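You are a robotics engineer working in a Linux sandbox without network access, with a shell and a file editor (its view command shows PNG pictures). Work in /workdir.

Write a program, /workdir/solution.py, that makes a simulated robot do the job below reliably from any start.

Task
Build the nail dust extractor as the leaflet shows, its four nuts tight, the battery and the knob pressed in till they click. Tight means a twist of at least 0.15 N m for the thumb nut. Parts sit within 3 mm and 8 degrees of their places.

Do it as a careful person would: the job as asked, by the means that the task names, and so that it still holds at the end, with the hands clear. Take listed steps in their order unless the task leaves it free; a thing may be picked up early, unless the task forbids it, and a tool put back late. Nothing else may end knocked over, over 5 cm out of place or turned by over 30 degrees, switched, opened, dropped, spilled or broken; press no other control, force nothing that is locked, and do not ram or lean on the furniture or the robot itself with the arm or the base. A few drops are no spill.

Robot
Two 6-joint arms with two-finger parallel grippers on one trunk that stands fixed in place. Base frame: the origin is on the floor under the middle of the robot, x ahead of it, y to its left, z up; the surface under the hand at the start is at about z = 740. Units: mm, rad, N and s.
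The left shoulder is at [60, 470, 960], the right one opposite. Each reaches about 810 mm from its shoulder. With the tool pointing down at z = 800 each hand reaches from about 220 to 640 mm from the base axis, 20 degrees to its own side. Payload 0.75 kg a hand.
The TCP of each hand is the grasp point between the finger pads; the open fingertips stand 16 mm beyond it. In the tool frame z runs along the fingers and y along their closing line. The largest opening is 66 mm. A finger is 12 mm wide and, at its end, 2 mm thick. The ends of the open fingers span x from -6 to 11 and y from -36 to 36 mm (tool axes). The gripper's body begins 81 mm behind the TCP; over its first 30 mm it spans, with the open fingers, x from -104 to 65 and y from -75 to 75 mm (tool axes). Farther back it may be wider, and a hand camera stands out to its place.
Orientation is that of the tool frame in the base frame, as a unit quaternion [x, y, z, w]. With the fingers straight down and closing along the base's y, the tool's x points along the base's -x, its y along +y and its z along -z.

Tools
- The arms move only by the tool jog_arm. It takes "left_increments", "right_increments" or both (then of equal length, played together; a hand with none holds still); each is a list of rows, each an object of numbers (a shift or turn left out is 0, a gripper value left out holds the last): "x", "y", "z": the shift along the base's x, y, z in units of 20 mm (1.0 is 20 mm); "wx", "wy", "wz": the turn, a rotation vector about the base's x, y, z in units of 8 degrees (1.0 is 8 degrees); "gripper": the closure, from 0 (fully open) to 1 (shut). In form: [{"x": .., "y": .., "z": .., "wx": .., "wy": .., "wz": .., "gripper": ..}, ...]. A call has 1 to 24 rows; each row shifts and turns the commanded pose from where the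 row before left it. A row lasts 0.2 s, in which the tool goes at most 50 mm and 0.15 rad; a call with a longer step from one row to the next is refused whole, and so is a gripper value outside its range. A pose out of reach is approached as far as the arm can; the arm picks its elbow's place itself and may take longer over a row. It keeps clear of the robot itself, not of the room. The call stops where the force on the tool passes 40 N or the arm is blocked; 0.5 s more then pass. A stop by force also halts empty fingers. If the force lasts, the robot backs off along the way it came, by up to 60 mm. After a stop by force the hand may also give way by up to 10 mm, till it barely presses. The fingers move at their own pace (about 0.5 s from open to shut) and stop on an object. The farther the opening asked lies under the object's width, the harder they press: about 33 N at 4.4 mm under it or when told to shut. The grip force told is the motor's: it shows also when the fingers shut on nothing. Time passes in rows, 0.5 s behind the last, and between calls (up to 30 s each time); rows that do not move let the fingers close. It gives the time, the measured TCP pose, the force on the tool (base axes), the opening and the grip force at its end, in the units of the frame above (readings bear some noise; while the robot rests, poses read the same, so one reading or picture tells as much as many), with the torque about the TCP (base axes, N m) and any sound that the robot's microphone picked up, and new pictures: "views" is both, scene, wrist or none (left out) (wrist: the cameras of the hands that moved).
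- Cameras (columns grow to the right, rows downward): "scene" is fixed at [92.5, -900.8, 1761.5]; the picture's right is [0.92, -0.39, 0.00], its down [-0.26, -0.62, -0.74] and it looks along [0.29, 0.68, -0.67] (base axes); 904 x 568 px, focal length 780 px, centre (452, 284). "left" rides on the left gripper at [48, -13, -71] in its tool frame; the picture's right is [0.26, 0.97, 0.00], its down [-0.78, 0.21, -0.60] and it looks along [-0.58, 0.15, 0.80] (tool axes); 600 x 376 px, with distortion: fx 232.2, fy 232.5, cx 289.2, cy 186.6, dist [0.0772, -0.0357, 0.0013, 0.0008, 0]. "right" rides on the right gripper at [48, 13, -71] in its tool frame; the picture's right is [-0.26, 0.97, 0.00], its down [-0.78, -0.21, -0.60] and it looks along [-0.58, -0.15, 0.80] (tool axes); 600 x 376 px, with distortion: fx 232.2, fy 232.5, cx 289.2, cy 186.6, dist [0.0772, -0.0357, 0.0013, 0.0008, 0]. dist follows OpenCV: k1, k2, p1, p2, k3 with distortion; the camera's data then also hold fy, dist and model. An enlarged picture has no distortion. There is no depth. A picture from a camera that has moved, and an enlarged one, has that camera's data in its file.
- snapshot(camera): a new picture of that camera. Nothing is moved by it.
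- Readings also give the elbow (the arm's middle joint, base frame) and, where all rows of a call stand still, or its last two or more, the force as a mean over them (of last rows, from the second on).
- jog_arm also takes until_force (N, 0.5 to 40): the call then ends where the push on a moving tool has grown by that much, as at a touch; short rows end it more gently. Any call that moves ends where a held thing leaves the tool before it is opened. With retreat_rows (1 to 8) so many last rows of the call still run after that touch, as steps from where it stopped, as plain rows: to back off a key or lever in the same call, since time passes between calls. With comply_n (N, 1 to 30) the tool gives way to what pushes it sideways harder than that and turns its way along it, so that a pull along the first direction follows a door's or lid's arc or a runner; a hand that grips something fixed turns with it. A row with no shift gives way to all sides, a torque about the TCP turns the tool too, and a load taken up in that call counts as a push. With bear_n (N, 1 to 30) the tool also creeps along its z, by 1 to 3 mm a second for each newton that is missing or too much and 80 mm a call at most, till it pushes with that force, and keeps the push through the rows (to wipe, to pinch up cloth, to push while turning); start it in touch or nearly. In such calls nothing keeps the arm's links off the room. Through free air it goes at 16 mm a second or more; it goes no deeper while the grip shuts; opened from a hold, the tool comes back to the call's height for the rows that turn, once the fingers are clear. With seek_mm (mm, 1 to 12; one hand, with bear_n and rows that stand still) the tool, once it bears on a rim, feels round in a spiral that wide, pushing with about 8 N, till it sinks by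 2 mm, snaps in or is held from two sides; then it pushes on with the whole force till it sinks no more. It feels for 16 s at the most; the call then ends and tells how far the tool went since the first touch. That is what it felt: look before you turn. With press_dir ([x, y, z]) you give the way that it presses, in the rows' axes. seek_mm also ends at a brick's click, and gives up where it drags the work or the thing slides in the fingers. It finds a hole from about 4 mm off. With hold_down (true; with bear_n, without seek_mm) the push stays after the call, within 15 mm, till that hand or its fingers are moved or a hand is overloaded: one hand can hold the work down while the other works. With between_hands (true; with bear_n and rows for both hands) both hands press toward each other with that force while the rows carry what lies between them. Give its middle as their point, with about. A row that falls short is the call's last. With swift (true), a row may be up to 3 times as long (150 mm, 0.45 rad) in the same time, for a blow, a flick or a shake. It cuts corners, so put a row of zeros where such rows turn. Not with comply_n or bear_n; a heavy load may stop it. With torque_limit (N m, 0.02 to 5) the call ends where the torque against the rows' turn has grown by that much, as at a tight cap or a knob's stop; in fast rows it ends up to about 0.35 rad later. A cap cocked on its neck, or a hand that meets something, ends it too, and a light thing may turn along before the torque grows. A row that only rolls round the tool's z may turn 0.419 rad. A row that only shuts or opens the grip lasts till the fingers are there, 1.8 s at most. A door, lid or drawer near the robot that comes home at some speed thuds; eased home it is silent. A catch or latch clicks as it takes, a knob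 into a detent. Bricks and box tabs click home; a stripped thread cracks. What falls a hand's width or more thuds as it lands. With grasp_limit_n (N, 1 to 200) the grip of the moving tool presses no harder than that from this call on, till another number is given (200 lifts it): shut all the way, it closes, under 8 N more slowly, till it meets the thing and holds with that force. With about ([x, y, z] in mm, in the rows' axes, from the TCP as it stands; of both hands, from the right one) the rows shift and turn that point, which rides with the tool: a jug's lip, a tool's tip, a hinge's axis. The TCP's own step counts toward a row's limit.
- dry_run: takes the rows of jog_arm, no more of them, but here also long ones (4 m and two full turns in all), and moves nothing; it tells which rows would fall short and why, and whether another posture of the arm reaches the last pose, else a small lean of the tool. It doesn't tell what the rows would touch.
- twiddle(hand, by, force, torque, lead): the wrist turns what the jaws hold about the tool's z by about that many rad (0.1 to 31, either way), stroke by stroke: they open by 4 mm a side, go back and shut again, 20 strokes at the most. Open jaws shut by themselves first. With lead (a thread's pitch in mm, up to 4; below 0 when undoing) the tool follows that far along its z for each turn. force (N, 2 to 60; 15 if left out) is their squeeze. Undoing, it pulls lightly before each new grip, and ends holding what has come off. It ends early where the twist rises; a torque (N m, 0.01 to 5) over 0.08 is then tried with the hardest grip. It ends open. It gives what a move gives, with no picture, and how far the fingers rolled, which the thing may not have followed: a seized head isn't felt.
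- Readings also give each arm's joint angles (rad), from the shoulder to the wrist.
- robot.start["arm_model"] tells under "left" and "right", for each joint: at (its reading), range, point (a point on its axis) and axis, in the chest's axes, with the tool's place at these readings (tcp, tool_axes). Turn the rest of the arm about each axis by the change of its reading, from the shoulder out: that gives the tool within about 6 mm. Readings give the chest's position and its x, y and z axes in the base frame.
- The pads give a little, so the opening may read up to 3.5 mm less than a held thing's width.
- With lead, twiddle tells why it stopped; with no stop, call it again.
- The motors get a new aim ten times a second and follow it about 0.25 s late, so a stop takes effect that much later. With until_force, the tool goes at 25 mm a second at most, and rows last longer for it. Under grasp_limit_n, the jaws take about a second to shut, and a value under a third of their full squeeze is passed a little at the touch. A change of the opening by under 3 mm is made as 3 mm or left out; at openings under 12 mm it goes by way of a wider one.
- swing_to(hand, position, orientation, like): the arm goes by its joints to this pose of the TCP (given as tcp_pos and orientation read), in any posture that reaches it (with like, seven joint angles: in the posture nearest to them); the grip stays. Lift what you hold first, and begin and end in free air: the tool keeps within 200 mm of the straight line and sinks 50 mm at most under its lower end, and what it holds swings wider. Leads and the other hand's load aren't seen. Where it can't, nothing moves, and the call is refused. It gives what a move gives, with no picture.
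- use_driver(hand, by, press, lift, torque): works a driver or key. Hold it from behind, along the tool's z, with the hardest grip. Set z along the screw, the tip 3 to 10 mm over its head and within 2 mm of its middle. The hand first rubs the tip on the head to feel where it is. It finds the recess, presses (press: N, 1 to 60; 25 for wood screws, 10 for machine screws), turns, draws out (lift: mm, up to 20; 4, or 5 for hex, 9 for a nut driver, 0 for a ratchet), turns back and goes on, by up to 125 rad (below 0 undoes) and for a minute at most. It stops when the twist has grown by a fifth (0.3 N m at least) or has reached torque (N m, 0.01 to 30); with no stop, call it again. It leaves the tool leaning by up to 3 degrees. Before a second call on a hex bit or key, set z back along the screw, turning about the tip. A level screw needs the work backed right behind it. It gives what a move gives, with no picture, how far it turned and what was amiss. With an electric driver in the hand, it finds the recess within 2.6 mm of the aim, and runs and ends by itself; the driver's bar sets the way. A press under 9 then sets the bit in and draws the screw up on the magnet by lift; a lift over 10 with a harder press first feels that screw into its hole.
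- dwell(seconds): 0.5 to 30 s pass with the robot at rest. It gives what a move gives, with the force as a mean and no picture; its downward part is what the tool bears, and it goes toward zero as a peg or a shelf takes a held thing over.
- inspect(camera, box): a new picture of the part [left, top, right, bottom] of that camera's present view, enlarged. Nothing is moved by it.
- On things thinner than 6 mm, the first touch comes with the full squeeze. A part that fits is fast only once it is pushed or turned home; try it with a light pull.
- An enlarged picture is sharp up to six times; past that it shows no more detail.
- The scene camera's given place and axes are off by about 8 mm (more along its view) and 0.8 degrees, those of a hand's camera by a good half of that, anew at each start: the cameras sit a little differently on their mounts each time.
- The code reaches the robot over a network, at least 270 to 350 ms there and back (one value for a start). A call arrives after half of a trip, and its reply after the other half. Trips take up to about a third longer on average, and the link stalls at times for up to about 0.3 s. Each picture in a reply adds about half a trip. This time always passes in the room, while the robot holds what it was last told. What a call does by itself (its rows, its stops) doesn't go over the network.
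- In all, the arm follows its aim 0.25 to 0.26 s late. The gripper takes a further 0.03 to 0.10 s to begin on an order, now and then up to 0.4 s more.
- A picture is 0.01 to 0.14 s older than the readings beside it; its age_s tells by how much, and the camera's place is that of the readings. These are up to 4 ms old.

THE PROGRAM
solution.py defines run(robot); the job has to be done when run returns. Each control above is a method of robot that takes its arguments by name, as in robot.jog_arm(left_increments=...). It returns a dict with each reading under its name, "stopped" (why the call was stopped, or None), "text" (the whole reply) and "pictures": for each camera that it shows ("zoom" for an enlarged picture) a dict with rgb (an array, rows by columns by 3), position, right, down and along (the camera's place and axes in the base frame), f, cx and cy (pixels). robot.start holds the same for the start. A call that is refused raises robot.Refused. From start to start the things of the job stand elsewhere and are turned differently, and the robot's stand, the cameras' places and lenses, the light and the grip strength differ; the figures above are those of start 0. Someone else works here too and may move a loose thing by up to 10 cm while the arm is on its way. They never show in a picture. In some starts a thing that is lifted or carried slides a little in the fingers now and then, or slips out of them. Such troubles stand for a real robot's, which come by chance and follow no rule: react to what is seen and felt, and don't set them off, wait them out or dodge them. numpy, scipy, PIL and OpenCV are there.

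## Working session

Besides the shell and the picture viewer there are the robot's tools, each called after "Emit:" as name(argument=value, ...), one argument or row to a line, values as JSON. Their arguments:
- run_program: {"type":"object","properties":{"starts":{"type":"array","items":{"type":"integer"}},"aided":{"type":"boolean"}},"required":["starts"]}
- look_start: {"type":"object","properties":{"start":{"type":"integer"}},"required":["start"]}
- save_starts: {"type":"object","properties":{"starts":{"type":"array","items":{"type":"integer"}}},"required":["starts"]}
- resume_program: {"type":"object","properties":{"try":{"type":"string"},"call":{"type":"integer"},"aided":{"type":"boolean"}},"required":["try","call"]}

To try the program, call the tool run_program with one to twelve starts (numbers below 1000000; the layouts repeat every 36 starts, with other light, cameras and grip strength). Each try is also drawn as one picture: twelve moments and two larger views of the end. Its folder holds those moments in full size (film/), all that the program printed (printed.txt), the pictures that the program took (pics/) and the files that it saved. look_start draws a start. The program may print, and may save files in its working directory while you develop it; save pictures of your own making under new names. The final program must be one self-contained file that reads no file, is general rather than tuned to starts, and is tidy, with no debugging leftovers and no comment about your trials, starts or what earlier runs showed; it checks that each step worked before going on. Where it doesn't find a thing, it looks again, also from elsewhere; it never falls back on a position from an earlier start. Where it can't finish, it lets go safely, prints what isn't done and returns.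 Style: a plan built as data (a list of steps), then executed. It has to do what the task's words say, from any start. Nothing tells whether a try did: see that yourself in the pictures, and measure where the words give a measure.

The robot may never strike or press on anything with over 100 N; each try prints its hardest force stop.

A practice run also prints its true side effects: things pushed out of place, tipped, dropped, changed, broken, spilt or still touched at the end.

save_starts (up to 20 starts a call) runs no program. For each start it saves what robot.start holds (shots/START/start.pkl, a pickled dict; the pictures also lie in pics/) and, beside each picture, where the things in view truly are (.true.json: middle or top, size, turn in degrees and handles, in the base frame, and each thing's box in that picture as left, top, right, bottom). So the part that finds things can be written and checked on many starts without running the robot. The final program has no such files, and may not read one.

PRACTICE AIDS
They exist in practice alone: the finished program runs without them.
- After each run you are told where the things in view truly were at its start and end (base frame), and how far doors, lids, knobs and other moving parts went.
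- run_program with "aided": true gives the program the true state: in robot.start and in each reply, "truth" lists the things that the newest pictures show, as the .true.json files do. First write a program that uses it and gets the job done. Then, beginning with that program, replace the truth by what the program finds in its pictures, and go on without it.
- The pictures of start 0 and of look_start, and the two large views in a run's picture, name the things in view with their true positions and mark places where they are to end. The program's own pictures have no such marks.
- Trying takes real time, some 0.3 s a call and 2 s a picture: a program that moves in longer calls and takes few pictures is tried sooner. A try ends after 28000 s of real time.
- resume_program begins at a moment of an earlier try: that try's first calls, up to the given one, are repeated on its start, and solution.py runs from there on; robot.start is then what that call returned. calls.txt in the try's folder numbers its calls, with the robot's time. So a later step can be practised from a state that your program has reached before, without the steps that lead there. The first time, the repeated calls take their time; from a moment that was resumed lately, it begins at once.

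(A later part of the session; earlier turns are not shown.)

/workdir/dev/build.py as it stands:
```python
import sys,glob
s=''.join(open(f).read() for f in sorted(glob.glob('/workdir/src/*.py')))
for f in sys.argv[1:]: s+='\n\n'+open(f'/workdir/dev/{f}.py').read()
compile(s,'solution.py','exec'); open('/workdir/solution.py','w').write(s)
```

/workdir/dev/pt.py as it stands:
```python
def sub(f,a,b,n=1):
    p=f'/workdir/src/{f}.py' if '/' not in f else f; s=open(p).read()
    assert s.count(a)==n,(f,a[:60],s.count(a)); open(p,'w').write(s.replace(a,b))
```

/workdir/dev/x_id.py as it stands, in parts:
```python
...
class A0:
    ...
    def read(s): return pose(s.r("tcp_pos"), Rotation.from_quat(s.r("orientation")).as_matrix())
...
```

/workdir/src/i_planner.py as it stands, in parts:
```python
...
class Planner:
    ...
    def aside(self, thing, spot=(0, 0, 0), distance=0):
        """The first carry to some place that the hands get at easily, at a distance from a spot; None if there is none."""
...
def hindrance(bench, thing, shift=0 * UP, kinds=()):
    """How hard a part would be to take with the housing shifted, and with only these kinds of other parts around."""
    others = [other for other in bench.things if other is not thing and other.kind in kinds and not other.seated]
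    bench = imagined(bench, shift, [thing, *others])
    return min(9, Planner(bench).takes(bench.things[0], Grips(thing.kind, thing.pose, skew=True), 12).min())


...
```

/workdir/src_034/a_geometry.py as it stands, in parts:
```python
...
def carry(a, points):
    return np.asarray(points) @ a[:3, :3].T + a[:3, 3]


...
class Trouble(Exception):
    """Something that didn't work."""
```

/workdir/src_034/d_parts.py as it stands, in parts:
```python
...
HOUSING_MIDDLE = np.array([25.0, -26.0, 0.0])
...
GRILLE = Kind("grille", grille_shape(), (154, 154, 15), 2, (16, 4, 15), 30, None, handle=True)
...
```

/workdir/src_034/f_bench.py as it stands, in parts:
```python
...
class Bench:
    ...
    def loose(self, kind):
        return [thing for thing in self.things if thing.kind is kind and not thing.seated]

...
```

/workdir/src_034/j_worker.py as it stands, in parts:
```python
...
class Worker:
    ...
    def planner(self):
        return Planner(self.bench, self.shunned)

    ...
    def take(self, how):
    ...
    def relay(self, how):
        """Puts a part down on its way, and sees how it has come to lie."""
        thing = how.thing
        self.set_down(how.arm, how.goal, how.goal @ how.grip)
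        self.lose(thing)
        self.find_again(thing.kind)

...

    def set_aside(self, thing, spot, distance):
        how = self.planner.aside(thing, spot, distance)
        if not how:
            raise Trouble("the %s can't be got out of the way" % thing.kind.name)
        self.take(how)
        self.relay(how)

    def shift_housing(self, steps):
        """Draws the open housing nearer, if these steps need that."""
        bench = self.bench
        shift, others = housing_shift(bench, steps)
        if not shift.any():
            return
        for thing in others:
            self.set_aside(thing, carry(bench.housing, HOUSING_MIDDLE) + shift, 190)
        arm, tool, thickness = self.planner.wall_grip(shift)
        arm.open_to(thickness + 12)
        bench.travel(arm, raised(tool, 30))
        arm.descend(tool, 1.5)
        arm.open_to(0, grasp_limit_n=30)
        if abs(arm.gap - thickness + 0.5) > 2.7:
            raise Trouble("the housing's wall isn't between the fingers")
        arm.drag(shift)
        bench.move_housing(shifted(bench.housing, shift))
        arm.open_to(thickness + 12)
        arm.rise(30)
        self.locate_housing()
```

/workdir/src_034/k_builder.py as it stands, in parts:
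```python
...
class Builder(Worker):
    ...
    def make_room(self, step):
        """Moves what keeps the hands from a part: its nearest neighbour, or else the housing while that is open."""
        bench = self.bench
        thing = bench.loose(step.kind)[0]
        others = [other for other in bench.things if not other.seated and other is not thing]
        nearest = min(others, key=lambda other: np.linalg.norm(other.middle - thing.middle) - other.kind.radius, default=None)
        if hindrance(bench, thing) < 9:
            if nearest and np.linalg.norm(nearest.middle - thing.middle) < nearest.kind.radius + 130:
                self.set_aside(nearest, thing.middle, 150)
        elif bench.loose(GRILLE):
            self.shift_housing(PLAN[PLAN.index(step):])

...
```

```bash
cd /workdir && python - <<'E'
exec(open('/workdir/dev/pt.py').read())
sub('j_worker','''    def set_aside(self, thing, spot, distance):
        how = self.planner.aside(thing, spot, distance)
        if not how:
            raise Trouble("the %s can't be got out of the way" % thing.kind.name)
        self.take(how)
        self.relay(how)
''','''    def set_aside(self, thing, spot, distance):
        """Puts a part down at a distance from a spot; tells whether there was a way to."""
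        how = self.planner.aside(thing, spot, distance)
        if how:
            self.take(how)
            self.relay(how)
        return how is not None
''')
sub('j_worker','''            self.set_aside(thing, carry(bench.housing, HOUSING_MIDDLE) + shift, 190)
''','''            if not self.set_aside(thing, carry(bench.housing, HOUSING_MIDDLE) + shift, 190):
                raise Trouble("the %s can't be got out of the housing's way" % thing.kind.name)
''')
sub('k_builder','''        """Moves what keeps the hands from a part: its nearest neighbour, or else the housing while that is open."""
        bench = self.bench
        thing = bench.loose(step.kind)[0]
        others = [other for other in bench.things if not other.seated and other is not thing]
        nearest = min(others, key=lambda other: np.linalg.norm(other.middle - thing.middle) - other.kind.radius, default=None)
        if hindrance(bench, thing) < 9:
            if nearest and np.linalg.norm(nearest.middle - thing.middle) < nearest.kind.radius + 130:
                self.set_aside(nearest, thing.middle, 150)
        elif bench.loose(GRILLE):
''','''        """Moves what keeps the hands from a part: a neighbour, or else the housing while that is open."""
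        def distance(other):
            return np.linalg.norm(other.middle - thing.middle) - other.kind.radius

        bench = self.bench
        thing = bench.loose(step.kind)[0]
        if hindrance(bench, thing) < 9:
            for other in sorted(bench.things, key=distance):
                if other is not thing and not other.seated and distance(other) < 130 and self.set_aside(other, thing.middle, 150):
                    break
        elif bench.loose(GRILLE):
''')
E
for s in 19 31 28; do echo == $s; grep -v '  fit\|TEXT\|  dip\|  turn' runs/034_start$s/log.txt | grep -B12 -A8 'TROUBLE.*\(free way\|get where\|show in its\)' | cut -c1-170 | head -60; done
```

```text
== 19
   bear 0 err [ 0.2 -0.3 -0.7 -0.7  0.4 -0.1] z 821.3 F [-5.1 -5.9  4.8]
   MOVE_HOUSING q0.22 [ 0.1 -0.3  0.3  0.1 -0.1 -0.2]
CK 18 call 1741 t 3290.3
STEP 18 the battery at 60, -108 call 1741 real 3029 cpu 156
 TAKE battery [ 496.  -284.6  747.8] tilt 0 right lean 25->25 cost 2.8  True call 1741
   down 1750 [-0.5  0.1  0.1 -0.7  0.7 -0.2] push 0.6
   gap 33.7 27.1
   load q0.80 tilt 0.4
   load q0.77 tilt 0.2
   housing q0.67 223 [ 0.9  0.1 -0.1  0.1 -0.   0.2]
   down 1769 [-1.4  1.4  2.9 -0.2  0.1  0.2] push 1.4
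   insert False over 8.2 err [-1.4  1.4  2.9 -0.2  0.1  0.2] push 1.4 call 1769
 TROUBLE there is no free way for the right hand call 1770
 RECOVER call 1770
   down 1778 [ 0.7  1.4  1.  -0.3  0.2  0. ] push -0.3
 TROUBLE the battery  call 1787
   NOT SIGHTED q0.18 129 [-0.6 -1.1 -2.1  0.5 -0.2 -0.1] call 1791
   NOT SIGHTED q0.31 111 [-1.5 -2.5 -7.5  1.  -0.4  0.1] call 1793
 EX 1797 [ 496.2 -284.3  754.5] ['battery'] ('battery', array([ 496.5, -285.5,  748.4]), 'tilt 1')
 TAKE battery [ 496.5 -285.5  748.4] tilt 1 right lean 25->25 cost 4.3  True call 1797
   down 1806 [ 0.9  0.2  0.6 -0.1  0.6  0.3] push 0.0
--
   load q0.77 tilt 0.4
   housing q0.66 222 [ 0.7  0.1  0.1  0.1 -0.   0.2]
   down 1825 [-1.8  1.9  4.8 -0.4 -0.1  0.2] push -5.0
   insert False over 6.3 err [-1.8  1.9  4.8 -0.4 -0.1  0.2] push -5.0 call 1825
   load q0.76 tilt 0.8
   housing q0.67 223 [ 0.8 -0.  -0.   0.1 -0.   0.2]
   down 1837 [0.1 0.2 2.1 0.  0.3 0.1] push -2.8
   wiggle 2 z 831.6 err [-2.9  0.9 -6.7 -0.4  0.6  0.3] push 7.5
   wiggle 3.5 z 831.4 err [-3.4  0.9 -9.1 -0.1  1.   0.2] push 7.1
   wiggle 5 z 830.8 err [ -4.    1.2 -11.1   0.1   1.2  -0.1] push 10.4
   load q0.71 tilt 3.4
   insert False over 4.9 err [-2.   0.7 -8.3  0.1  1.2  0.3] push 11.6 call 1847
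 TROUBLE there is no free way for the right hand call 1848
 RECOVER call 1848
   down 1856 [-0.1  0.4 -0.3 -0.4  0.3 -0. ] push -1.8
 TROUBLE the battery  call 1865
   NOT SIGHTED q0.19 129 [-0.3 -1.1 -1.9  0.6 -0.  -0. ] call 1869
   NOT SIGHTED q0.32 111 [-1.4 -2.5 -7.4  1.  -0.3  0.2] call 1871
 EX 1875 [ 496.3 -284.2  754.4] ['battery'] ('battery', array([ 496.9, -285.5,  747.8]), 'tilt 2')
 TAKE battery [ 496.9 -285.5  747.8] tilt 2 right lean 2->0 cost 5.3 skew [ 561.7 -275.8  748. ] call 1875
   down 1886 [-0.6 -0.  -1.2 -0.1  0.3 -0.2] push 0.8
== 31
   down 1639 [-0.1  0.2  1.9 -0.4  0.5 -0.2] push -1.1
   bear 6 err [ 0.   0.4 -1.3 -0.4  0.4 -0.2] z 819.9 F [ 4.6 -6.1 16.3]
   bear 8.5 err [ 0.2  0.  -0.4 -0.4  0.4 -0.2] z 819.0 F [-1.2  1.1 14.1]
   bear 0 err [ 0.2 -0.  -0.6 -0.6  0.3 -0.2] z 819.2 F [-6.6  8.5  2.3]
CK 18 call 1652 t 3142.8
STEP 18 the battery at 60, -108 call 1652 real 2855 cpu 133
 TAKE battery [ 443.4 -238.8  747.6] tilt 0 right lean 30->30 cost 2.9  True call 1652
   down 1663 [ 0.6  0.8  0.5 -0.4  0.6 -0.1] push -0.1
   gap 33.4 32.8
   load q0.79 tilt 0.4
   load q0.76 tilt 0.2
   housing q0.73 188 [ 0.2  0.6 -0.5  0.   0.1 -0.1]
 TROUBLE the right hand doesn't get where it is sent call 1682
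 RECOVER call 1682
   anchor 1685 right [ 1.4  4.6 -0.8]
   anchored False [1.5 4.6 3.2]
   down 1691 [-0.4  0.   0.7 -0.3  0.2 -0.2] push -2.1
 TROUBLE the battery  call 1700
   NOT SIGHTED q0.18 129 [-0.5 -1.1 -1.5  0.6 -0.  -0.1] call 1704
   NOT SIGHTED q0.32 111 [-1.5 -2.5 -7.4  1.  -0.4  0. ] call 1706
 EX 1710 [ 444.  -237.8  755. ] ['battery'] ('battery', array([ 443.7, -237.6,  747.6]), 'tilt 0')
== 28
   wiggle 3.5 z 821.7 err [-1.4  1.8 -2.1  0.6 -0.1 -0.1] push 7.9
   wiggle 5 z 821.7 err [-0.7  1.5 -6.9  0.6 -0.2 -0.1] push 7.4
   insert False over 4.6 err [-1.1  1.9 -6.4  1.1 -0.1 -0.2] push 9.1 call 825
   load q0.76 tilt 0.2
   housing q0.55 172 [-0.3 -0.  -0.2 -0.  -0.  -0.1]
   down 836 [-0.4 -0.   0.7  0.1 -0.2  0.1] push -0.8
   wiggle 2 z 822.0 err [-1.   0.5 -7.7  0.2  0.1 -0.2] push 6.9
   wiggle 3.5 z 821.5 err [-1.4  0.8 -7.2  0.2  0.1 -0.1] push 7.0
   load q0.74 tilt 0.4
   insert True over 4.5 err [-1.5  1.  -6.9  0.3 -0.   0. ] push 8.7 call 845
   NOT SIGHTED q0.30 158 [ 1.1  4.8  0.2 -1.7  0.3 -0.7] call 849
   NOT SIGHTED q0.56 164 [ 2.  10.4  3.2 -3.6  0.6 -2.5] call 851
 TROUBLE the cassette doesn't show in its seat call 851
 RECOVER call 851
   MOVE_HOUSING q0.78 [-8.8 10.8  0.  -0.   0.  -2.7]
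   sighted q0.78 121 [-0.3  0.5  2.5  0.   0.9  0.1] call 856
CK 12 call 856 t 1582.6
STEP 12 the grille at 0, 0 call 856 real 1057 cpu 109
 TAKE grille [550.4 -71.5 756.8] tilt 0 left lean 50->50 cost 6.9  [607.4 476.1 748. ] call 858
   down 867 [-0.3  0.1  0.1 -0.3 -0.9 -0.1] push 1.5
   gap 15.0 32.7
```

```bash
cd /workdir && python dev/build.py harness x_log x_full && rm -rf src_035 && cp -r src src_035
```

```text
(no output)
```

Emit:
run_program(
  starts=[68,48,49,36,37,41,51,61,55,53,59,70],
)

```text
start 68: the program ran to its end; ended at 4161 s after 2231 calls; force stops 0; side effects: none; picture: runs/035_start68/film.png
truly, at the start (base frame, mm): extractor housing middle [460.0, 50.0, 784.0], turned -90.0 degrees; frame spacer middle [287.0, 299.0, 745.0], turned -18.0 degrees; fan damper middle [290.0, 162.0, 745.0], turned 86.0 degrees; frame spacer middle [336.0, 323.0, 746.0], turned -76.0 degrees; fan damper middle [277.0, 214.0, 745.0], turned 152.0 degrees; fan damper middle [263.0, -103.0, 745.0], turned -179.0 degrees; frame spacer middle [283.0, 370.0, 745.0], turned -98.0 degrees; extractor fan middle [411.0, 525.0, 757.0], turned -166.0 degrees; filter frame middle [553.0, 325.0, 759.0], turned 69.0 degrees; filter cassette middle [439.0, -497.0, 750.0], turned 104.0 degrees; filter cassette middle [592.0, -365.0, 758.0], turned -116.0 degrees; extractor grille middle [502.0, -173.0, 763.0], turned -90.0 degrees; wrist rest middle [344.0, -302.0, 763.0], turned -87.0 degrees; thumb nut middle [274.0, 102.0, 747.0], turned 121.0 degrees; thumb nut middle [313.0, -10.0, 747.0], turned 130.0 degrees; thumb nut middle [293.0, 44.0, 747.0], turned -139.0 degrees
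truly, at the end (base frame, mm): extractor housing middle [451.0, 67.0, 784.0], turned -91.0 degrees; filter frame middle [426.0, 93.0, 804.0], turned 89.0 degrees; filter cassette middle [426.0, 66.0, 805.0], turned 89.0 degrees; filter cassette middle [427.0, 120.0, 805.0], turned 88.0 degrees; extractor grille middle [427.0, 94.0, 823.0], turned -91.0 degrees; wrist rest middle [532.0, 91.0, 833.0], turned -91.0 degrees; thumb nut middle [481.0, 144.0, 825.0], turned 88.0 degrees; thumb nut middle [478.0, 40.0, 825.0], turned -180.0 degrees; thumb nut middle [373.0, 42.0, 825.0], turned 180.0 degrees; battery pack middle [484.0, -16.0, 781.0], turned 89.0 degrees; speed knob middle [382.0, -14.0, 795.0], turned 59.0 degrees; fan board middle [480.0, 345.0, 745.0], turned -80.0 degrees; grille board middle [450.0, -235.0, 748.0], turned -90.0 degrees
the spacer at -52, -52: the spacer isn't where it was
the cassette at 0, -27: there is no free way for the right hand
DONE

start 48: the program ran to its end; ended at 3652 s after 1849 calls; force stops 0; side effects: none; picture: runs/035_start48/film.png
truly, at the start (base frame, mm): extractor housing middle [513.0, 40.0, 784.0], turned -90.0 degrees; fan damper middle [334.0, 334.0, 745.0], turned -5.0 degrees; frame spacer middle [332.0, 154.0, 745.0], turned -155.0 degrees; fan damper middle [448.0, 177.0, 753.0], turned -92.0 degrees; frame spacer middle [341.0, 397.0, 745.0], turned -107.0 degrees; fan damper middle [440.0, 328.0, 753.0], turned -34.0 degrees; frame spacer middle [329.0, 121.0, 745.0], turned 168.0 degrees; fan damper middle [373.0, -50.0, 745.0], turned -134.0 degrees; frame spacer middle [326.0, 15.0, 745.0], turned -32.0 degrees; extractor fan middle [588.0, 424.0, 760.0], turned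 34.0 degrees; filter frame middle [588.0, 242.0, 759.0], turned -86.0 degrees; filter cassette middle [598.0, -479.0, 750.0], turned 47.0 degrees; filter cassette middle [577.0, -316.0, 758.0], turned -157.0 degrees; extractor grille middle [552.0, -173.0, 763.0], turned -90.0 degrees; wrist rest middle [452.0, -489.0, 755.0], turned -39.0 degrees; thumb nut middle [335.0, -257.0, 747.0], turned -148.0 degrees
truly, at the end (base frame, mm): extractor housing middle [511.0, 41.0, 784.0], turned -91.0 degrees; filter frame middle [487.0, 68.0, 804.0], turned -91.0 degrees; filter cassette middle [487.0, 41.0, 805.0], turned 89.0 degrees; filter cassette middle [488.0, 94.0, 805.0], turned 89.0 degrees; extractor grille middle [486.0, 67.0, 823.0], turned -91.0 degrees; wrist rest middle [592.0, 65.0, 833.0], turned 89.0 degrees; thumb nut middle [435.0, 121.0, 825.0], turned 144.0 degrees; thumb nut middle [538.0, 14.0, 825.0], turned 94.0 degrees; thumb nut middle [540.0, 119.0, 825.0], turned -62.0 degrees; thumb nut middle [433.0, 16.0, 825.0], turned -101.0 degrees; battery pack middle [544.0, -42.0, 781.0], turned 89.0 degrees; speed knob middle [442.0, -40.0, 795.0], turned -126.0 degrees; fan board middle [511.0, 320.0, 745.0], turned -90.0 degrees; grille board middle [500.0, -235.0, 748.0], turned -90.0 degrees
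the nut at -52, -52: it doesn't show on its post
DONE

start 49: the program ran to its end; ended at 3335 s after 1740 calls; force stops 0; side effects: none; picture: runs/035_start49/film.png
truly, at the start (base frame, mm): extractor housing middle [460.0, 200.0, 784.0], turned -90.0 degrees; fan damper middle [343.0, 660.0, 745.0], turned -19.0 degrees; frame spacer middle [400.0, 644.0, 745.0], turned -99.0 degrees; fan damper middle [308.0, 294.0, 745.0], turned 78.0 degrees; frame spacer middle [385.0, 386.0, 753.0], turned 143.0 degrees; fan damper middle [289.0, 679.0, 745.0], turned -30.0 degrees; frame spacer middle [312.0, 543.0, 753.0], turned -71.0 degrees; fan damper middle [266.0, 349.0, 745.0], turned -135.0 degrees; frame spacer middle [291.0, 146.0, 745.0], turned 172.0 degrees; extractor fan middle [530.0, 566.0, 760.0], turned 54.0 degrees; filter frame middle [486.0, 402.0, 759.0], turned -89.0 degrees; filter cassette middle [486.0, -246.0, 755.0], turned 90.0 degrees; filter cassette middle [619.0, -225.0, 755.0], turned 76.0 degrees; extractor grille middle [549.0, -25.0, 763.0], turned 171.0 degrees; wrist rest middle [308.0, -136.0, 763.0], turned 90.0 degrees; thumb nut middle [264.0, 101.0, 747.0], turned 149.0 degrees
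truly, at the end (base frame, mm): extractor housing middle [461.0, 200.0, 784.0], turned -91.0 degrees; filter frame middle [436.0, 227.0, 804.0], turned -91.0 degrees; filter cassette middle [437.0, 254.0, 805.0], turned -90.0 degrees; filter cassette middle [436.0, 200.0, 805.0], turned -91.0 degrees; extractor grille middle [437.0, 226.0, 823.0], turned 90.0 degrees; wrist rest middle [542.0, 226.0, 833.0], turned 89.0 degrees; thumb nut middle [489.0, 279.0, 825.0], turned 120.0 degrees; thumb nut middle [384.0, 280.0, 825.0], turned 100.0 degrees; thumb nut middle [489.0, 174.0, 825.0], turned 23.0 degrees; thumb nut middle [384.0, 175.0, 825.0], turned 44.0 degrees; battery pack middle [495.0, 118.0, 781.0], turned -91.0 degrees; speed knob middle [393.0, 119.0, 795.0], turned -12.0 degrees; fan board middle [434.0, 474.0, 745.0], turned -89.0 degrees
the frame at 0, 0: the frame isn't where it was
DONE

start 36: the program ran to its end; ended at 3967 s after 1977 calls; force stops 0; side effects: none; picture: runs/035_start36/film.png
truly, at the start (base frame, mm): extractor housing middle [511.0, 155.0, 784.0], turned -89.0 degrees; fan damper middle [341.0, 471.0, 745.0], turned 39.0 degrees; frame spacer middle [684.0, 295.0, 745.0], turned -134.0 degrees; fan damper middle [413.0, 343.0, 753.0], turned -103.0 degrees; frame spacer middle [641.0, 303.0, 745.0], turned -24.0 degrees; fan damper middle [346.0, 161.0, 745.0], turned 131.0 degrees; frame spacer middle [424.0, 545.0, 753.0], turned -102.0 degrees; fan damper middle [370.0, 283.0, 745.0], turned 19.0 degrees; frame spacer middle [482.0, 359.0, 753.0], turned -69.0 degrees; extractor fan middle [538.0, 620.0, 760.0], turned -126.0 degrees; filter frame middle [563.0, 406.0, 759.0], turned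 -90.0 degrees; filter cassette middle [494.0, -249.0, 758.0], turned 118.0 degrees; filter cassette middle [683.0, -290.0, 755.0], turned -144.0 degrees; extractor grille middle [566.0, -67.0, 763.0], turned -88.0 degrees; wrist rest middle [355.0, -106.0, 761.0], turned -101.0 degrees; thumb nut middle [445.0, -18.0, 755.0], turned 148.0 degrees
truly, at the end (base frame, mm): extractor housing middle [436.0, 161.0, 784.0], turned -89.0 degrees; extractor fan middle [412.0, 187.0, 770.0], turned -179.0 degrees; filter frame middle [411.0, 186.0, 804.0], turned -89.0 degrees; filter cassette middle [411.0, 213.0, 805.0], turned -89.0 degrees; filter cassette middle [412.0, 159.0, 805.0], turned 91.0 degrees; extractor grille middle [410.0, 187.0, 823.0], turned -89.0 degrees; wrist rest middle [516.0, 189.0, 833.0], turned -89.0 degrees; thumb nut middle [360.0, 133.0, 825.0], turned 121.0 degrees; thumb nut middle [357.0, 238.0, 825.0], turned 149.0 degrees; thumb nut middle [462.0, 240.0, 825.0], turned -65.0 degrees; thumb nut middle [465.0, 135.0, 825.0], turned 90.0 degrees; battery pack middle [473.0, 80.0, 781.0], turned 91.0 degrees; speed knob middle [371.0, 78.0, 795.0], turned -153.0 degrees; fan board middle [512.0, 478.0, 745.0], turned -90.0 degrees
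the damper at 52, 52: the damper isn't where it was
the cassette at 0, 27: stopped in row 6 (right hand): the held thing left the tool; the commanded pose is now the measured one
the grille at 0, 0: stopped in row 20 (right hand): the held thing left the tool; the commanded pose is now the measured one
the grille at 0, 0: the grille can't be got to its place
the grille at 0, 0: the way is out of the right arm's reach
DONE

start 37: the program ran to its end; ended at 3164 s after 1617 calls; force stops 0; side effects: none; picture: runs/035_start37/film.png
truly, at the start (base frame, mm): extractor housing middle [460.0, 0.0, 784.0], turned -90.0 degrees; fan damper middle [345.0, 295.0, 753.0], turned 14.0 degrees; fan damper middle [442.0, 131.0, 745.0], turned -18.0 degrees; frame spacer middle [331.0, 230.0, 753.0], turned -68.0 degrees; frame spacer middle [316.0, -93.0, 745.0], turned 125.0 degrees; fan damper middle [285.0, 53.0, 745.0], turned 179.0 degrees; frame spacer middle [278.0, 320.0, 745.0], turned 174.0 degrees; extractor fan middle [502.0, 357.0, 760.0], turned -90.0 degrees; filter frame middle [502.0, 213.0, 759.0], turned -90.0 degrees; filter cassette middle [599.0, -377.0, 757.0], turned 95.0 degrees; filter cassette middle [517.0, -519.0, 750.0], turned 105.0 degrees; extractor grille middle [502.0, -223.0, 763.0], turned -90.0 degrees; wrist rest middle [334.0, -447.0, 760.0], turned 10.0 degrees; thumb nut middle [290.0, 100.0, 747.0], turned -83.0 degrees; thumb nut middle [618.0, -102.0, 747.0], turned -64.0 degrees; thumb nut middle [323.0, -269.0, 755.0], turned 77.0 degrees
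truly, at the end (base frame, mm): extractor housing middle [430.0, -8.0, 784.0], turned -89.0 degrees; filter frame middle [405.0, 18.0, 804.0], turned -89.0 degrees; filter cassette middle [405.0, 45.0, 805.0], turned 91.0 degrees; filter cassette middle [405.0, -8.0, 805.0], turned 91.0 degrees; extractor grille middle [405.0, 18.0, 823.0], turned -89.0 degrees; wrist rest middle [510.0, 20.0, 833.0], turned -89.0 degrees; thumb nut middle [456.0, 71.0, 825.0], turned -115.0 degrees; thumb nut middle [353.0, -36.0, 825.0], turned -80.0 degrees; thumb nut middle [351.0, 69.0, 825.0], turned 127.0 degrees; thumb nut middle [458.0, -34.0, 825.0], turned -148.0 degrees; battery pack middle [467.0, -89.0, 781.0], turned -89.0 degrees; speed knob middle [365.0, -91.0, 795.0], turned -61.0 degrees; grille board middle [450.0, -285.0, 748.0], turned -90.0 degrees; fan board middle [450.0, 285.0, 745.0], turned -90.0 degrees
DONE

start 41: the program ran to its end; ended at 3618 s after 1788 calls; force stops 0; side effects: none; picture: runs/035_start41/film.png
truly, at the start (base frame, mm): extractor housing middle [506.0, 42.0, 784.0], turned -92.0 degrees; fan damper middle [655.0, 252.0, 745.0], turned -32.0 degrees; frame spacer middle [415.0, 509.0, 745.0], turned -34.0 degrees; fan damper middle [363.0, 165.0, 745.0], turned -96.0 degrees; frame spacer middle [323.0, 287.0, 745.0], turned -123.0 degrees; fan damper middle [334.0, 22.0, 745.0], turned 41.0 degrees; frame spacer middle [651.0, 160.0, 745.0], turned 46.0 degrees; fan damper middle [347.0, 70.0, 745.0], turned 46.0 degrees; frame spacer middle [396.0, 430.0, 753.0], turned 66.0 degrees; extractor fan middle [548.0, 469.0, 760.0], turned 152.0 degrees; filter frame middle [549.0, 269.0, 759.0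], turned -89.0 degrees; filter cassette middle [731.0, -327.0, 750.0], turned -47.0 degrees; filter cassette middle [518.0, -367.0, 758.0], turned 149.0 degrees; extractor grille middle [552.0, -173.0, 763.0], turned -90.0 degrees; wrist rest middle [367.0, -313.0, 763.0], turned -123.0 degrees; thumb nut middle [375.0, -106.0, 755.0], turned 3.0 degrees
truly, at the end (base frame, mm): extractor housing middle [507.0, 39.0, 784.0], turned -92.0 degrees; extractor fan middle [484.0, 66.0, 770.0], turned 88.0 degrees; filter frame middle [483.0, 66.0, 804.0], turned -93.0 degrees; filter cassette middle [485.0, 93.0, 805.0], turned 87.0 degrees; filter cassette middle [482.0, 39.0, 805.0], turned 87.0 degrees; extractor grille middle [483.0, 67.0, 823.0], turned -92.0 degrees; wrist rest middle [588.0, 62.0, 833.0], turned -93.0 degrees; thumb nut middle [533.0, 12.0, 825.0], turned -49.0 degrees; thumb nut middle [428.0, 16.0, 825.0], turned -72.0 degrees; thumb nut middle [433.0, 121.0, 825.0], turned 6.0 degrees; thumb nut middle [538.0, 117.0, 825.0], turned 149.0 degrees; battery pack middle [538.0, -44.0, 781.0], turned 88.0 degrees; speed knob middle [436.0, -40.0, 795.0], turned -12.0 degrees; fan board middle [496.0, 341.0, 745.0], turned -89.0 degrees; grille board middle [500.0, -235.0, 748.0], turned -90.0 degrees
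the spacer at 52, -52: there is no free way for the left hand
DONE

start 51: the program ran to its end; ended at 3073 s after 1636 calls; force stops 0; side effects: none; picture: runs/035_start51/film.png
truly, at the start (base frame, mm): extractor housing middle [460.0, 200.0, 784.0], turned -90.0 degrees; fan damper middle [270.0, 570.0, 745.0], turned 122.0 degrees; frame spacer middle [277.0, 527.0, 745.0], turned 1.0 degrees; fan damper middle [327.0, 329.0, 745.0], turned 92.0 degrees; frame spacer middle [289.0, 129.0, 745.0], turned -135.0 degrees; fan damper middle [288.0, 698.0, 745.0], turned 179.0 degrees; frame spacer middle [350.0, 470.0, 753.0], turned 80.0 degrees; fan damper middle [300.0, 664.0, 745.0], turned 18.0 degrees; frame spacer middle [291.0, 330.0, 745.0], turned -67.0 degrees; extractor fan middle [482.0, 638.0, 760.0], turned 137.0 degrees; filter frame middle [547.0, 407.0, 759.0], turned -125.0 degrees; filter cassette middle [546.0, -139.0, 758.0], turned -90.0 degrees; filter cassette middle [529.0, -312.0, 750.0], turned 113.0 degrees; extractor grille middle [497.0, -1.0, 763.0], turned 92.0 degrees; wrist rest middle [313.0, -147.0, 763.0], turned 80.0 degrees; thumb nut middle [282.0, 53.0, 747.0], turned 87.0 degrees
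truly, at the end (base frame, mm): extractor housing middle [455.0, 204.0, 784.0], turned -91.0 degrees; extractor fan middle [431.0, 230.0, 770.0], turned 89.0 degrees; filter frame middle [431.0, 230.0, 804.0], turned -91.0 degrees; filter cassette middle [432.0, 257.0, 805.0], turned 89.0 degrees; filter cassette middle [431.0, 203.0, 805.0], turned -91.0 degrees; extractor grille middle [431.0, 230.0, 823.0], turned 89.0 degrees; wrist rest middle [536.0, 229.0, 833.0], turned 89.0 degrees; thumb nut middle [484.0, 282.0, 825.0], turned 79.0 degrees; thumb nut middle [377.0, 179.0, 825.0], turned 127.0 degrees; thumb nut middle [379.0, 284.0, 825.0], turned 140.0 degrees; thumb nut middle [482.0, 177.0, 825.0], turned 108.0 degrees; battery pack middle [489.0, 121.0, 781.0], turned 89.0 degrees; speed knob middle [387.0, 123.0, 795.0], turned 43.0 degrees; fan board middle [450.0, 485.0, 745.0], turned -90.0 degrees
DONE

start 61: the program ran to its end; ended at 3362 s after 1756 calls; force stops 0; side effects: none; picture: runs/035_start61/film.png
truly, at the start (base frame, mm): extractor housing middle [487.0, 3.0, 784.0], turned -92.0 degrees; fan damper middle [373.0, 474.0, 745.0], turned -108.0 degrees; frame spacer middle [391.0, 270.0, 753.0], turned 154.0 degrees; fan damper middle [668.0, 167.0, 745.0], turned 32.0 degrees; frame spacer middle [343.0, 14.0, 745.0], turned 6.0 degrees; frame spacer middle [417.0, 385.0, 753.0], turned -77.0 degrees; fan damper middle [309.0, 217.0, 745.0], turned 25.0 degrees; frame spacer middle [441.0, 493.0, 745.0], turned -51.0 degrees; extractor fan middle [546.0, 388.0, 760.0], turned 94.0 degrees; filter frame middle [552.0, 213.0, 759.0], turned -90.0 degrees; filter cassette middle [396.0, -353.0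, 758.0], turned -63.0 degrees; filter cassette middle [694.0, -461.0, 750.0], turned 169.0 degrees; extractor grille middle [552.0, -223.0, 763.0], turned -90.0 degrees; wrist rest middle [459.0, -441.0, 761.0], turned 7.0 degrees; thumb nut middle [328.0, -248.0, 747.0], turned -125.0 degrees; thumb nut middle [336.0, -43.0, 747.0], turned -116.0 degrees
truly, at the end (base frame, mm): extractor housing middle [411.0, 17.0, 784.0], turned -91.0 degrees; extractor fan middle [387.0, 43.0, 770.0], turned 89.0 degrees; filter frame middle [387.0, 44.0, 804.0], turned -91.0 degrees; filter cassette middle [388.0, 71.0, 805.0], turned 88.0 degrees; filter cassette middle [387.0, 17.0, 805.0], turned 89.0 degrees; extractor grille middle [387.0, 44.0, 823.0], turned -91.0 degrees; wrist rest middle [492.0, 41.0, 833.0], turned -91.0 degrees; thumb nut middle [333.0, -8.0, 825.0], turned -167.0 degrees; thumb nut middle [438.0, -10.0, 825.0], turned -158.0 degrees; thumb nut middle [336.0, 97.0, 825.0], turned 35.0 degrees; thumb nut middle [441.0, 95.0, 825.0], turned -135.0 degrees; battery pack middle [444.0, -66.0, 782.0], turned -91.0 degrees; speed knob middle [342.0, -63.0, 795.0], turned 14.0 degrees; grille board middle [500.0, -285.0, 748.0], turned -90.0 degrees; fan board middle [500.0, 285.0, 745.0], turned -90.0 degrees
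the spacer at 52, -52: the spacer isn't where it was
DONE

start 55: the program ran to its end; ended at 3601 s after 1916 calls; force stops 0; side effects: none; picture: runs/035_start55/film.png
truly, at the start (base frame, mm): extractor housing middle [513.0, 45.0, 784.0], turned -92.0 degrees; fan damper middle [369.0, 354.0, 745.0], turned 73.0 degrees; frame spacer middle [405.0, 240.0, 753.0], turned -33.0 degrees; fan damper middle [524.0, 521.0, 749.0], turned -158.0 degrees; frame spacer middle [555.0, 460.0, 753.0], turned 142.0 degrees; fan damper middle [448.0, 313.0, 753.0], turned 100.0 degrees; frame spacer middle [436.0, 479.0, 753.0], turned -28.0 degrees; fan damper middle [343.0, 321.0, 745.0], turned 6.0 degrees; frame spacer middle [329.0, 408.0, 745.0], turned -70.0 degrees; extractor fan middle [700.0, 467.0, 760.0], turned 155.0 degrees; filter frame middle [600.0, 282.0, 759.0], turned 4.0 degrees; filter cassette middle [392.0, -150.0, 758.0], turned -56.0 degrees; filter cassette middle [579.0, -498.0, 750.0], turned -8.0 degrees; extractor grille middle [552.0, -173.0, 763.0], turned -90.0 degrees; wrist rest middle [407.0, -383.0, 763.0], turned -87.0 degrees; thumb nut middle [355.0, -55.0, 747.0], turned 4.0 degrees
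truly, at the end (base frame, mm): extractor housing middle [511.0, 47.0, 784.0], turned -93.0 degrees; extractor fan middle [488.0, 74.0, 770.0], turned 87.0 degrees; filter frame middle [488.0, 75.0, 804.0], turned 87.0 degrees; filter cassette middle [490.0, 101.0, 805.0], turned 87.0 degrees; filter cassette middle [487.0, 48.0, 805.0], turned 87.0 degrees; extractor grille middle [488.0, 75.0, 823.0], turned -93.0 degrees; wrist rest middle [593.0, 69.0, 833.0], turned -93.0 degrees; thumb nut middle [537.0, 19.0, 825.0], turned -67.0 degrees; thumb nut middle [542.0, 124.0, 825.0], turned 120.0 degrees; thumb nut middle [438.0, 129.0, 825.0], turned 128.0 degrees; thumb nut middle [432.0, 24.0, 825.0], turned -156.0 degrees; battery pack middle [542.0, -36.0, 781.0], turned 87.0 degrees; speed knob middle [440.0, -31.0, 795.0], turned -28.0 degrees; fan board middle [550.0, 366.0, 745.0], turned -96.0 degrees; grille board middle [500.0, -235.0, 748.0], turned -90.0 degrees
the spacer at -52, -52: the spacer isn't where it was
the frame at 0, 0: stopped in row 14 (left hand): the held thing left the tool; the commanded pose is now the measured one
DONE

start 53: the program ran to its end; ended at 3420 s after 1727 calls; force stops 0; side effects: none; picture: runs/035_start53/film.png
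truly, at the start (base frame, mm): extractor housing middle [429.0, 7.0, 784.0], turned -90.0 degrees; fan damper middle [423.0, 217.0, 753.0], turned 70.0 degrees; frame spacer middle [279.0, 441.0, 745.0], turned -119.0 degrees; fan damper middle [353.0, 400.0, 753.0], turned 161.0 degrees; frame spacer middle [286.0, 285.0, 745.0], turned 83.0 degrees; fan damper middle [430.0, 509.0, 745.0], turned 3.0 degrees; frame spacer middle [380.0, 209.0, 753.0], turned -123.0 degrees; fan damper middle [299.0, 155.0, 747.0], turned 91.0 degrees; frame spacer middle [524.0, 472.0, 745.0], turned 47.0 degrees; extractor fan middle [502.0, 357.0, 760.0], turned -90.0 degrees; filter frame middle [538.0, 208.0, 759.0], turned 17.0 degrees; filter cassette middle [546.0, -339.0, 758.0], turned -90.0 degrees; filter cassette middle [601.0, -425.0, 757.0], turned 53.0 degrees; extractor grille middle [502.0, -223.0, 763.0], turned -90.0 degrees; wrist rest middle [389.0, -469.0, 760.0], turned 74.0 degrees; thumb nut middle [281.0, -141.0, 747.0], turned 110.0 degrees
truly, at the end (base frame, mm): extractor housing middle [422.0, 10.0, 784.0], turned -92.0 degrees; extractor fan middle [398.0, 36.0, 770.0], turned -92.0 degrees; filter frame middle [398.0, 37.0, 804.0], turned 88.0 degrees; filter cassette middle [398.0, 9.0, 805.0], turned -92.0 degrees; filter cassette middle [400.0, 64.0, 805.0], turned 88.0 degrees; extractor grille middle [399.0, 37.0, 823.0], turned -92.0 degrees; wrist rest middle [503.0, 34.0, 833.0], turned -92.0 degrees; thumb nut middle [449.0, -17.0, 825.0], turned 88.0 degrees; thumb nut middle [344.0, -14.0, 825.0], turned 35.0 degrees; thumb nut middle [452.0, 88.0, 825.0], turned 119.0 degrees; thumb nut middle [347.0, 91.0, 825.0], turned 4.0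 degrees; battery pack middle [454.0, -73.0, 781.0], turned -92.0 degrees; speed knob middle [353.0, -70.0, 795.0], turned -50.0 degrees; fan board middle [450.0, 285.0, 745.0], turned -90.0 degrees; grille board middle [450.0, -285.0, 748.0], turned -90.0 degrees
the fan at 0, 0: the fan isn't where it was
the spacer at 52, -52: the spacer doesn't sit right in the hand
the frame at 0, 0: stopped in row 5 (left hand): the held thing left the tool; the commanded pose is now the measured one
DONE

start 59: the program ran to its end; ended at 4148 s after 2111 calls; force stops 0; side effects: none; picture: runs/035_start59/film.png
truly, at the start (base frame, mm): extractor housing middle [500.0, 38.0, 784.0], turned -90.0 degrees; fan damper middle [444.0, 477.0, 747.0], turned -176.0 degrees; frame spacer middle [318.0, 362.0, 745.0], turned 157.0 degrees; fan damper middle [443.0, 553.0, 745.0], turned -54.0 degrees; fan damper middle [348.0, -32.0, 745.0], turned 26.0 degrees; frame spacer middle [442.0, 153.0, 745.0], turned 122.0 degrees; fan damper middle [317.0, 464.0, 745.0], turned -115.0 degrees; frame spacer middle [685.0, 162.0, 745.0], turned -103.0 degrees; extractor fan middle [636.0, 416.0, 760.0], turned -123.0 degrees; filter frame middle [555.0, 245.0, 759.0], turned -91.0 degrees; filter cassette middle [596.0, -289.0, 758.0], turned -90.0 degrees; filter cassette middle [628.0, -383.0, 758.0], turned -39.0 degrees; extractor grille middle [552.0, -173.0, 763.0], turned -90.0 degrees; wrist rest middle [377.0, -370.0, 763.0], turned -87.0 degrees; thumb nut middle [367.0, -229.0, 755.0], turned -78.0 degrees; thumb nut middle [306.0, -50.0, 747.0], turned -145.0 degrees
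truly, at the end (base frame, mm): extractor housing middle [495.0, 40.0, 784.0], turned -92.0 degrees; extractor fan middle [471.0, 67.0, 770.0], turned 178.0 degrees; filter frame middle [470.0, 66.0, 804.0], turned -92.0 degrees; filter cassette middle [471.0, 93.0, 805.0], turned 88.0 degrees; filter cassette middle [469.0, 40.0, 805.0], turned -92.0 degrees; extractor grille middle [470.0, 66.0, 823.0], turned -92.0 degrees; wrist rest middle [576.0, 63.0, 833.0], turned -92.0 degrees; thumb nut middle [417.0, 15.0, 825.0], turned -61.0 degrees; thumb nut middle [522.0, 12.0, 825.0], turned 136.0 degrees; thumb nut middle [420.0, 120.0, 825.0], turned -129.0 degrees; thumb nut middle [525.0, 117.0, 825.0], turned -6.0 degrees; battery pack middle [527.0, -43.0, 781.0], turned 88.0 degrees; speed knob middle [426.0, -40.0, 795.0], turned 50.0 degrees; fan board middle [505.0, 318.0, 745.0], turned -91.0 degrees; grille board middle [500.0, -235.0, 748.0], turned -90.0 degrees
the spacer at 52, -52: the spacer isn't between the fingers
DONE

start 70: the program ran to its end; ended at 3201 s after 1691 calls; force stops 0; side effects: none; picture: runs/035_start70/film.png
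truly, at the start (base frame, mm): extractor housing middle [460.0, -11.0, 784.0], turned -87.0 degrees; fan damper middle [374.0, 171.0, 753.0], turned 94.0 degrees; frame spacer middle [364.0, 344.0, 753.0], turned -117.0 degrees; fan damper middle [277.0, 208.0, 745.0], turned -29.0 degrees; fan damper middle [367.0, 446.0, 747.0], turned -174.0 degrees; frame spacer middle [329.0, 328.0, 753.0], turned 23.0 degrees; fan damper middle [330.0, 477.0, 745.0], turned 109.0 degrees; frame spacer middle [430.0, 153.0, 753.0], turned -132.0 degrees; extractor fan middle [480.0, 439.0, 760.0], turned -19.0 degrees; filter frame middle [545.0, 212.0, 759.0], turned -80.0 degrees; filter cassette middle [546.0, -339.0, 758.0], turned -90.0 degrees; filter cassette middle [535.0, -462.0, 755.0], turned 10.0 degrees; extractor grille middle [502.0, -223.0, 763.0], turned -90.0 degrees; wrist rest middle [329.0, -398.0, 763.0], turned -58.0 degrees; thumb nut middle [452.0, -478.0, 747.0], turned -40.0 degrees; thumb nut middle [265.0, -13.0, 747.0], turned 153.0 degrees
truly, at the end (base frame, mm): extractor housing middle [453.0, -13.0, 784.0], turned -88.0 degrees; filter frame middle [427.0, 13.0, 804.0], turned -88.0 degrees; filter cassette middle [427.0, -14.0, 805.0], turned -87.0 degrees; filter cassette middle [425.0, 39.0, 805.0], turned 92.0 degrees; extractor grille middle [427.0, 13.0, 823.0], turned -88.0 degrees; wrist rest middle [531.0, 16.0, 833.0], turned -88.0 degrees; thumb nut middle [372.0, 63.0, 825.0], turned 56.0 degrees; thumb nut middle [477.0, 67.0, 825.0], turned 157.0 degrees; thumb nut middle [481.0, -38.0, 825.0], turned 45.0 degrees; thumb nut middle [377.0, -42.0, 825.0], turned 126.0 degrees; battery pack middle [491.0, -93.0, 781.0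], turned -88.0 degrees; speed knob middle [389.0, -97.0, 795.0], turned -107.0 degrees; grille board middle [450.0, -285.0, 748.0], turned -90.0 degrees; fan board middle [450.0, 285.0, 745.0], turned -90.0 degrees
DONE
```

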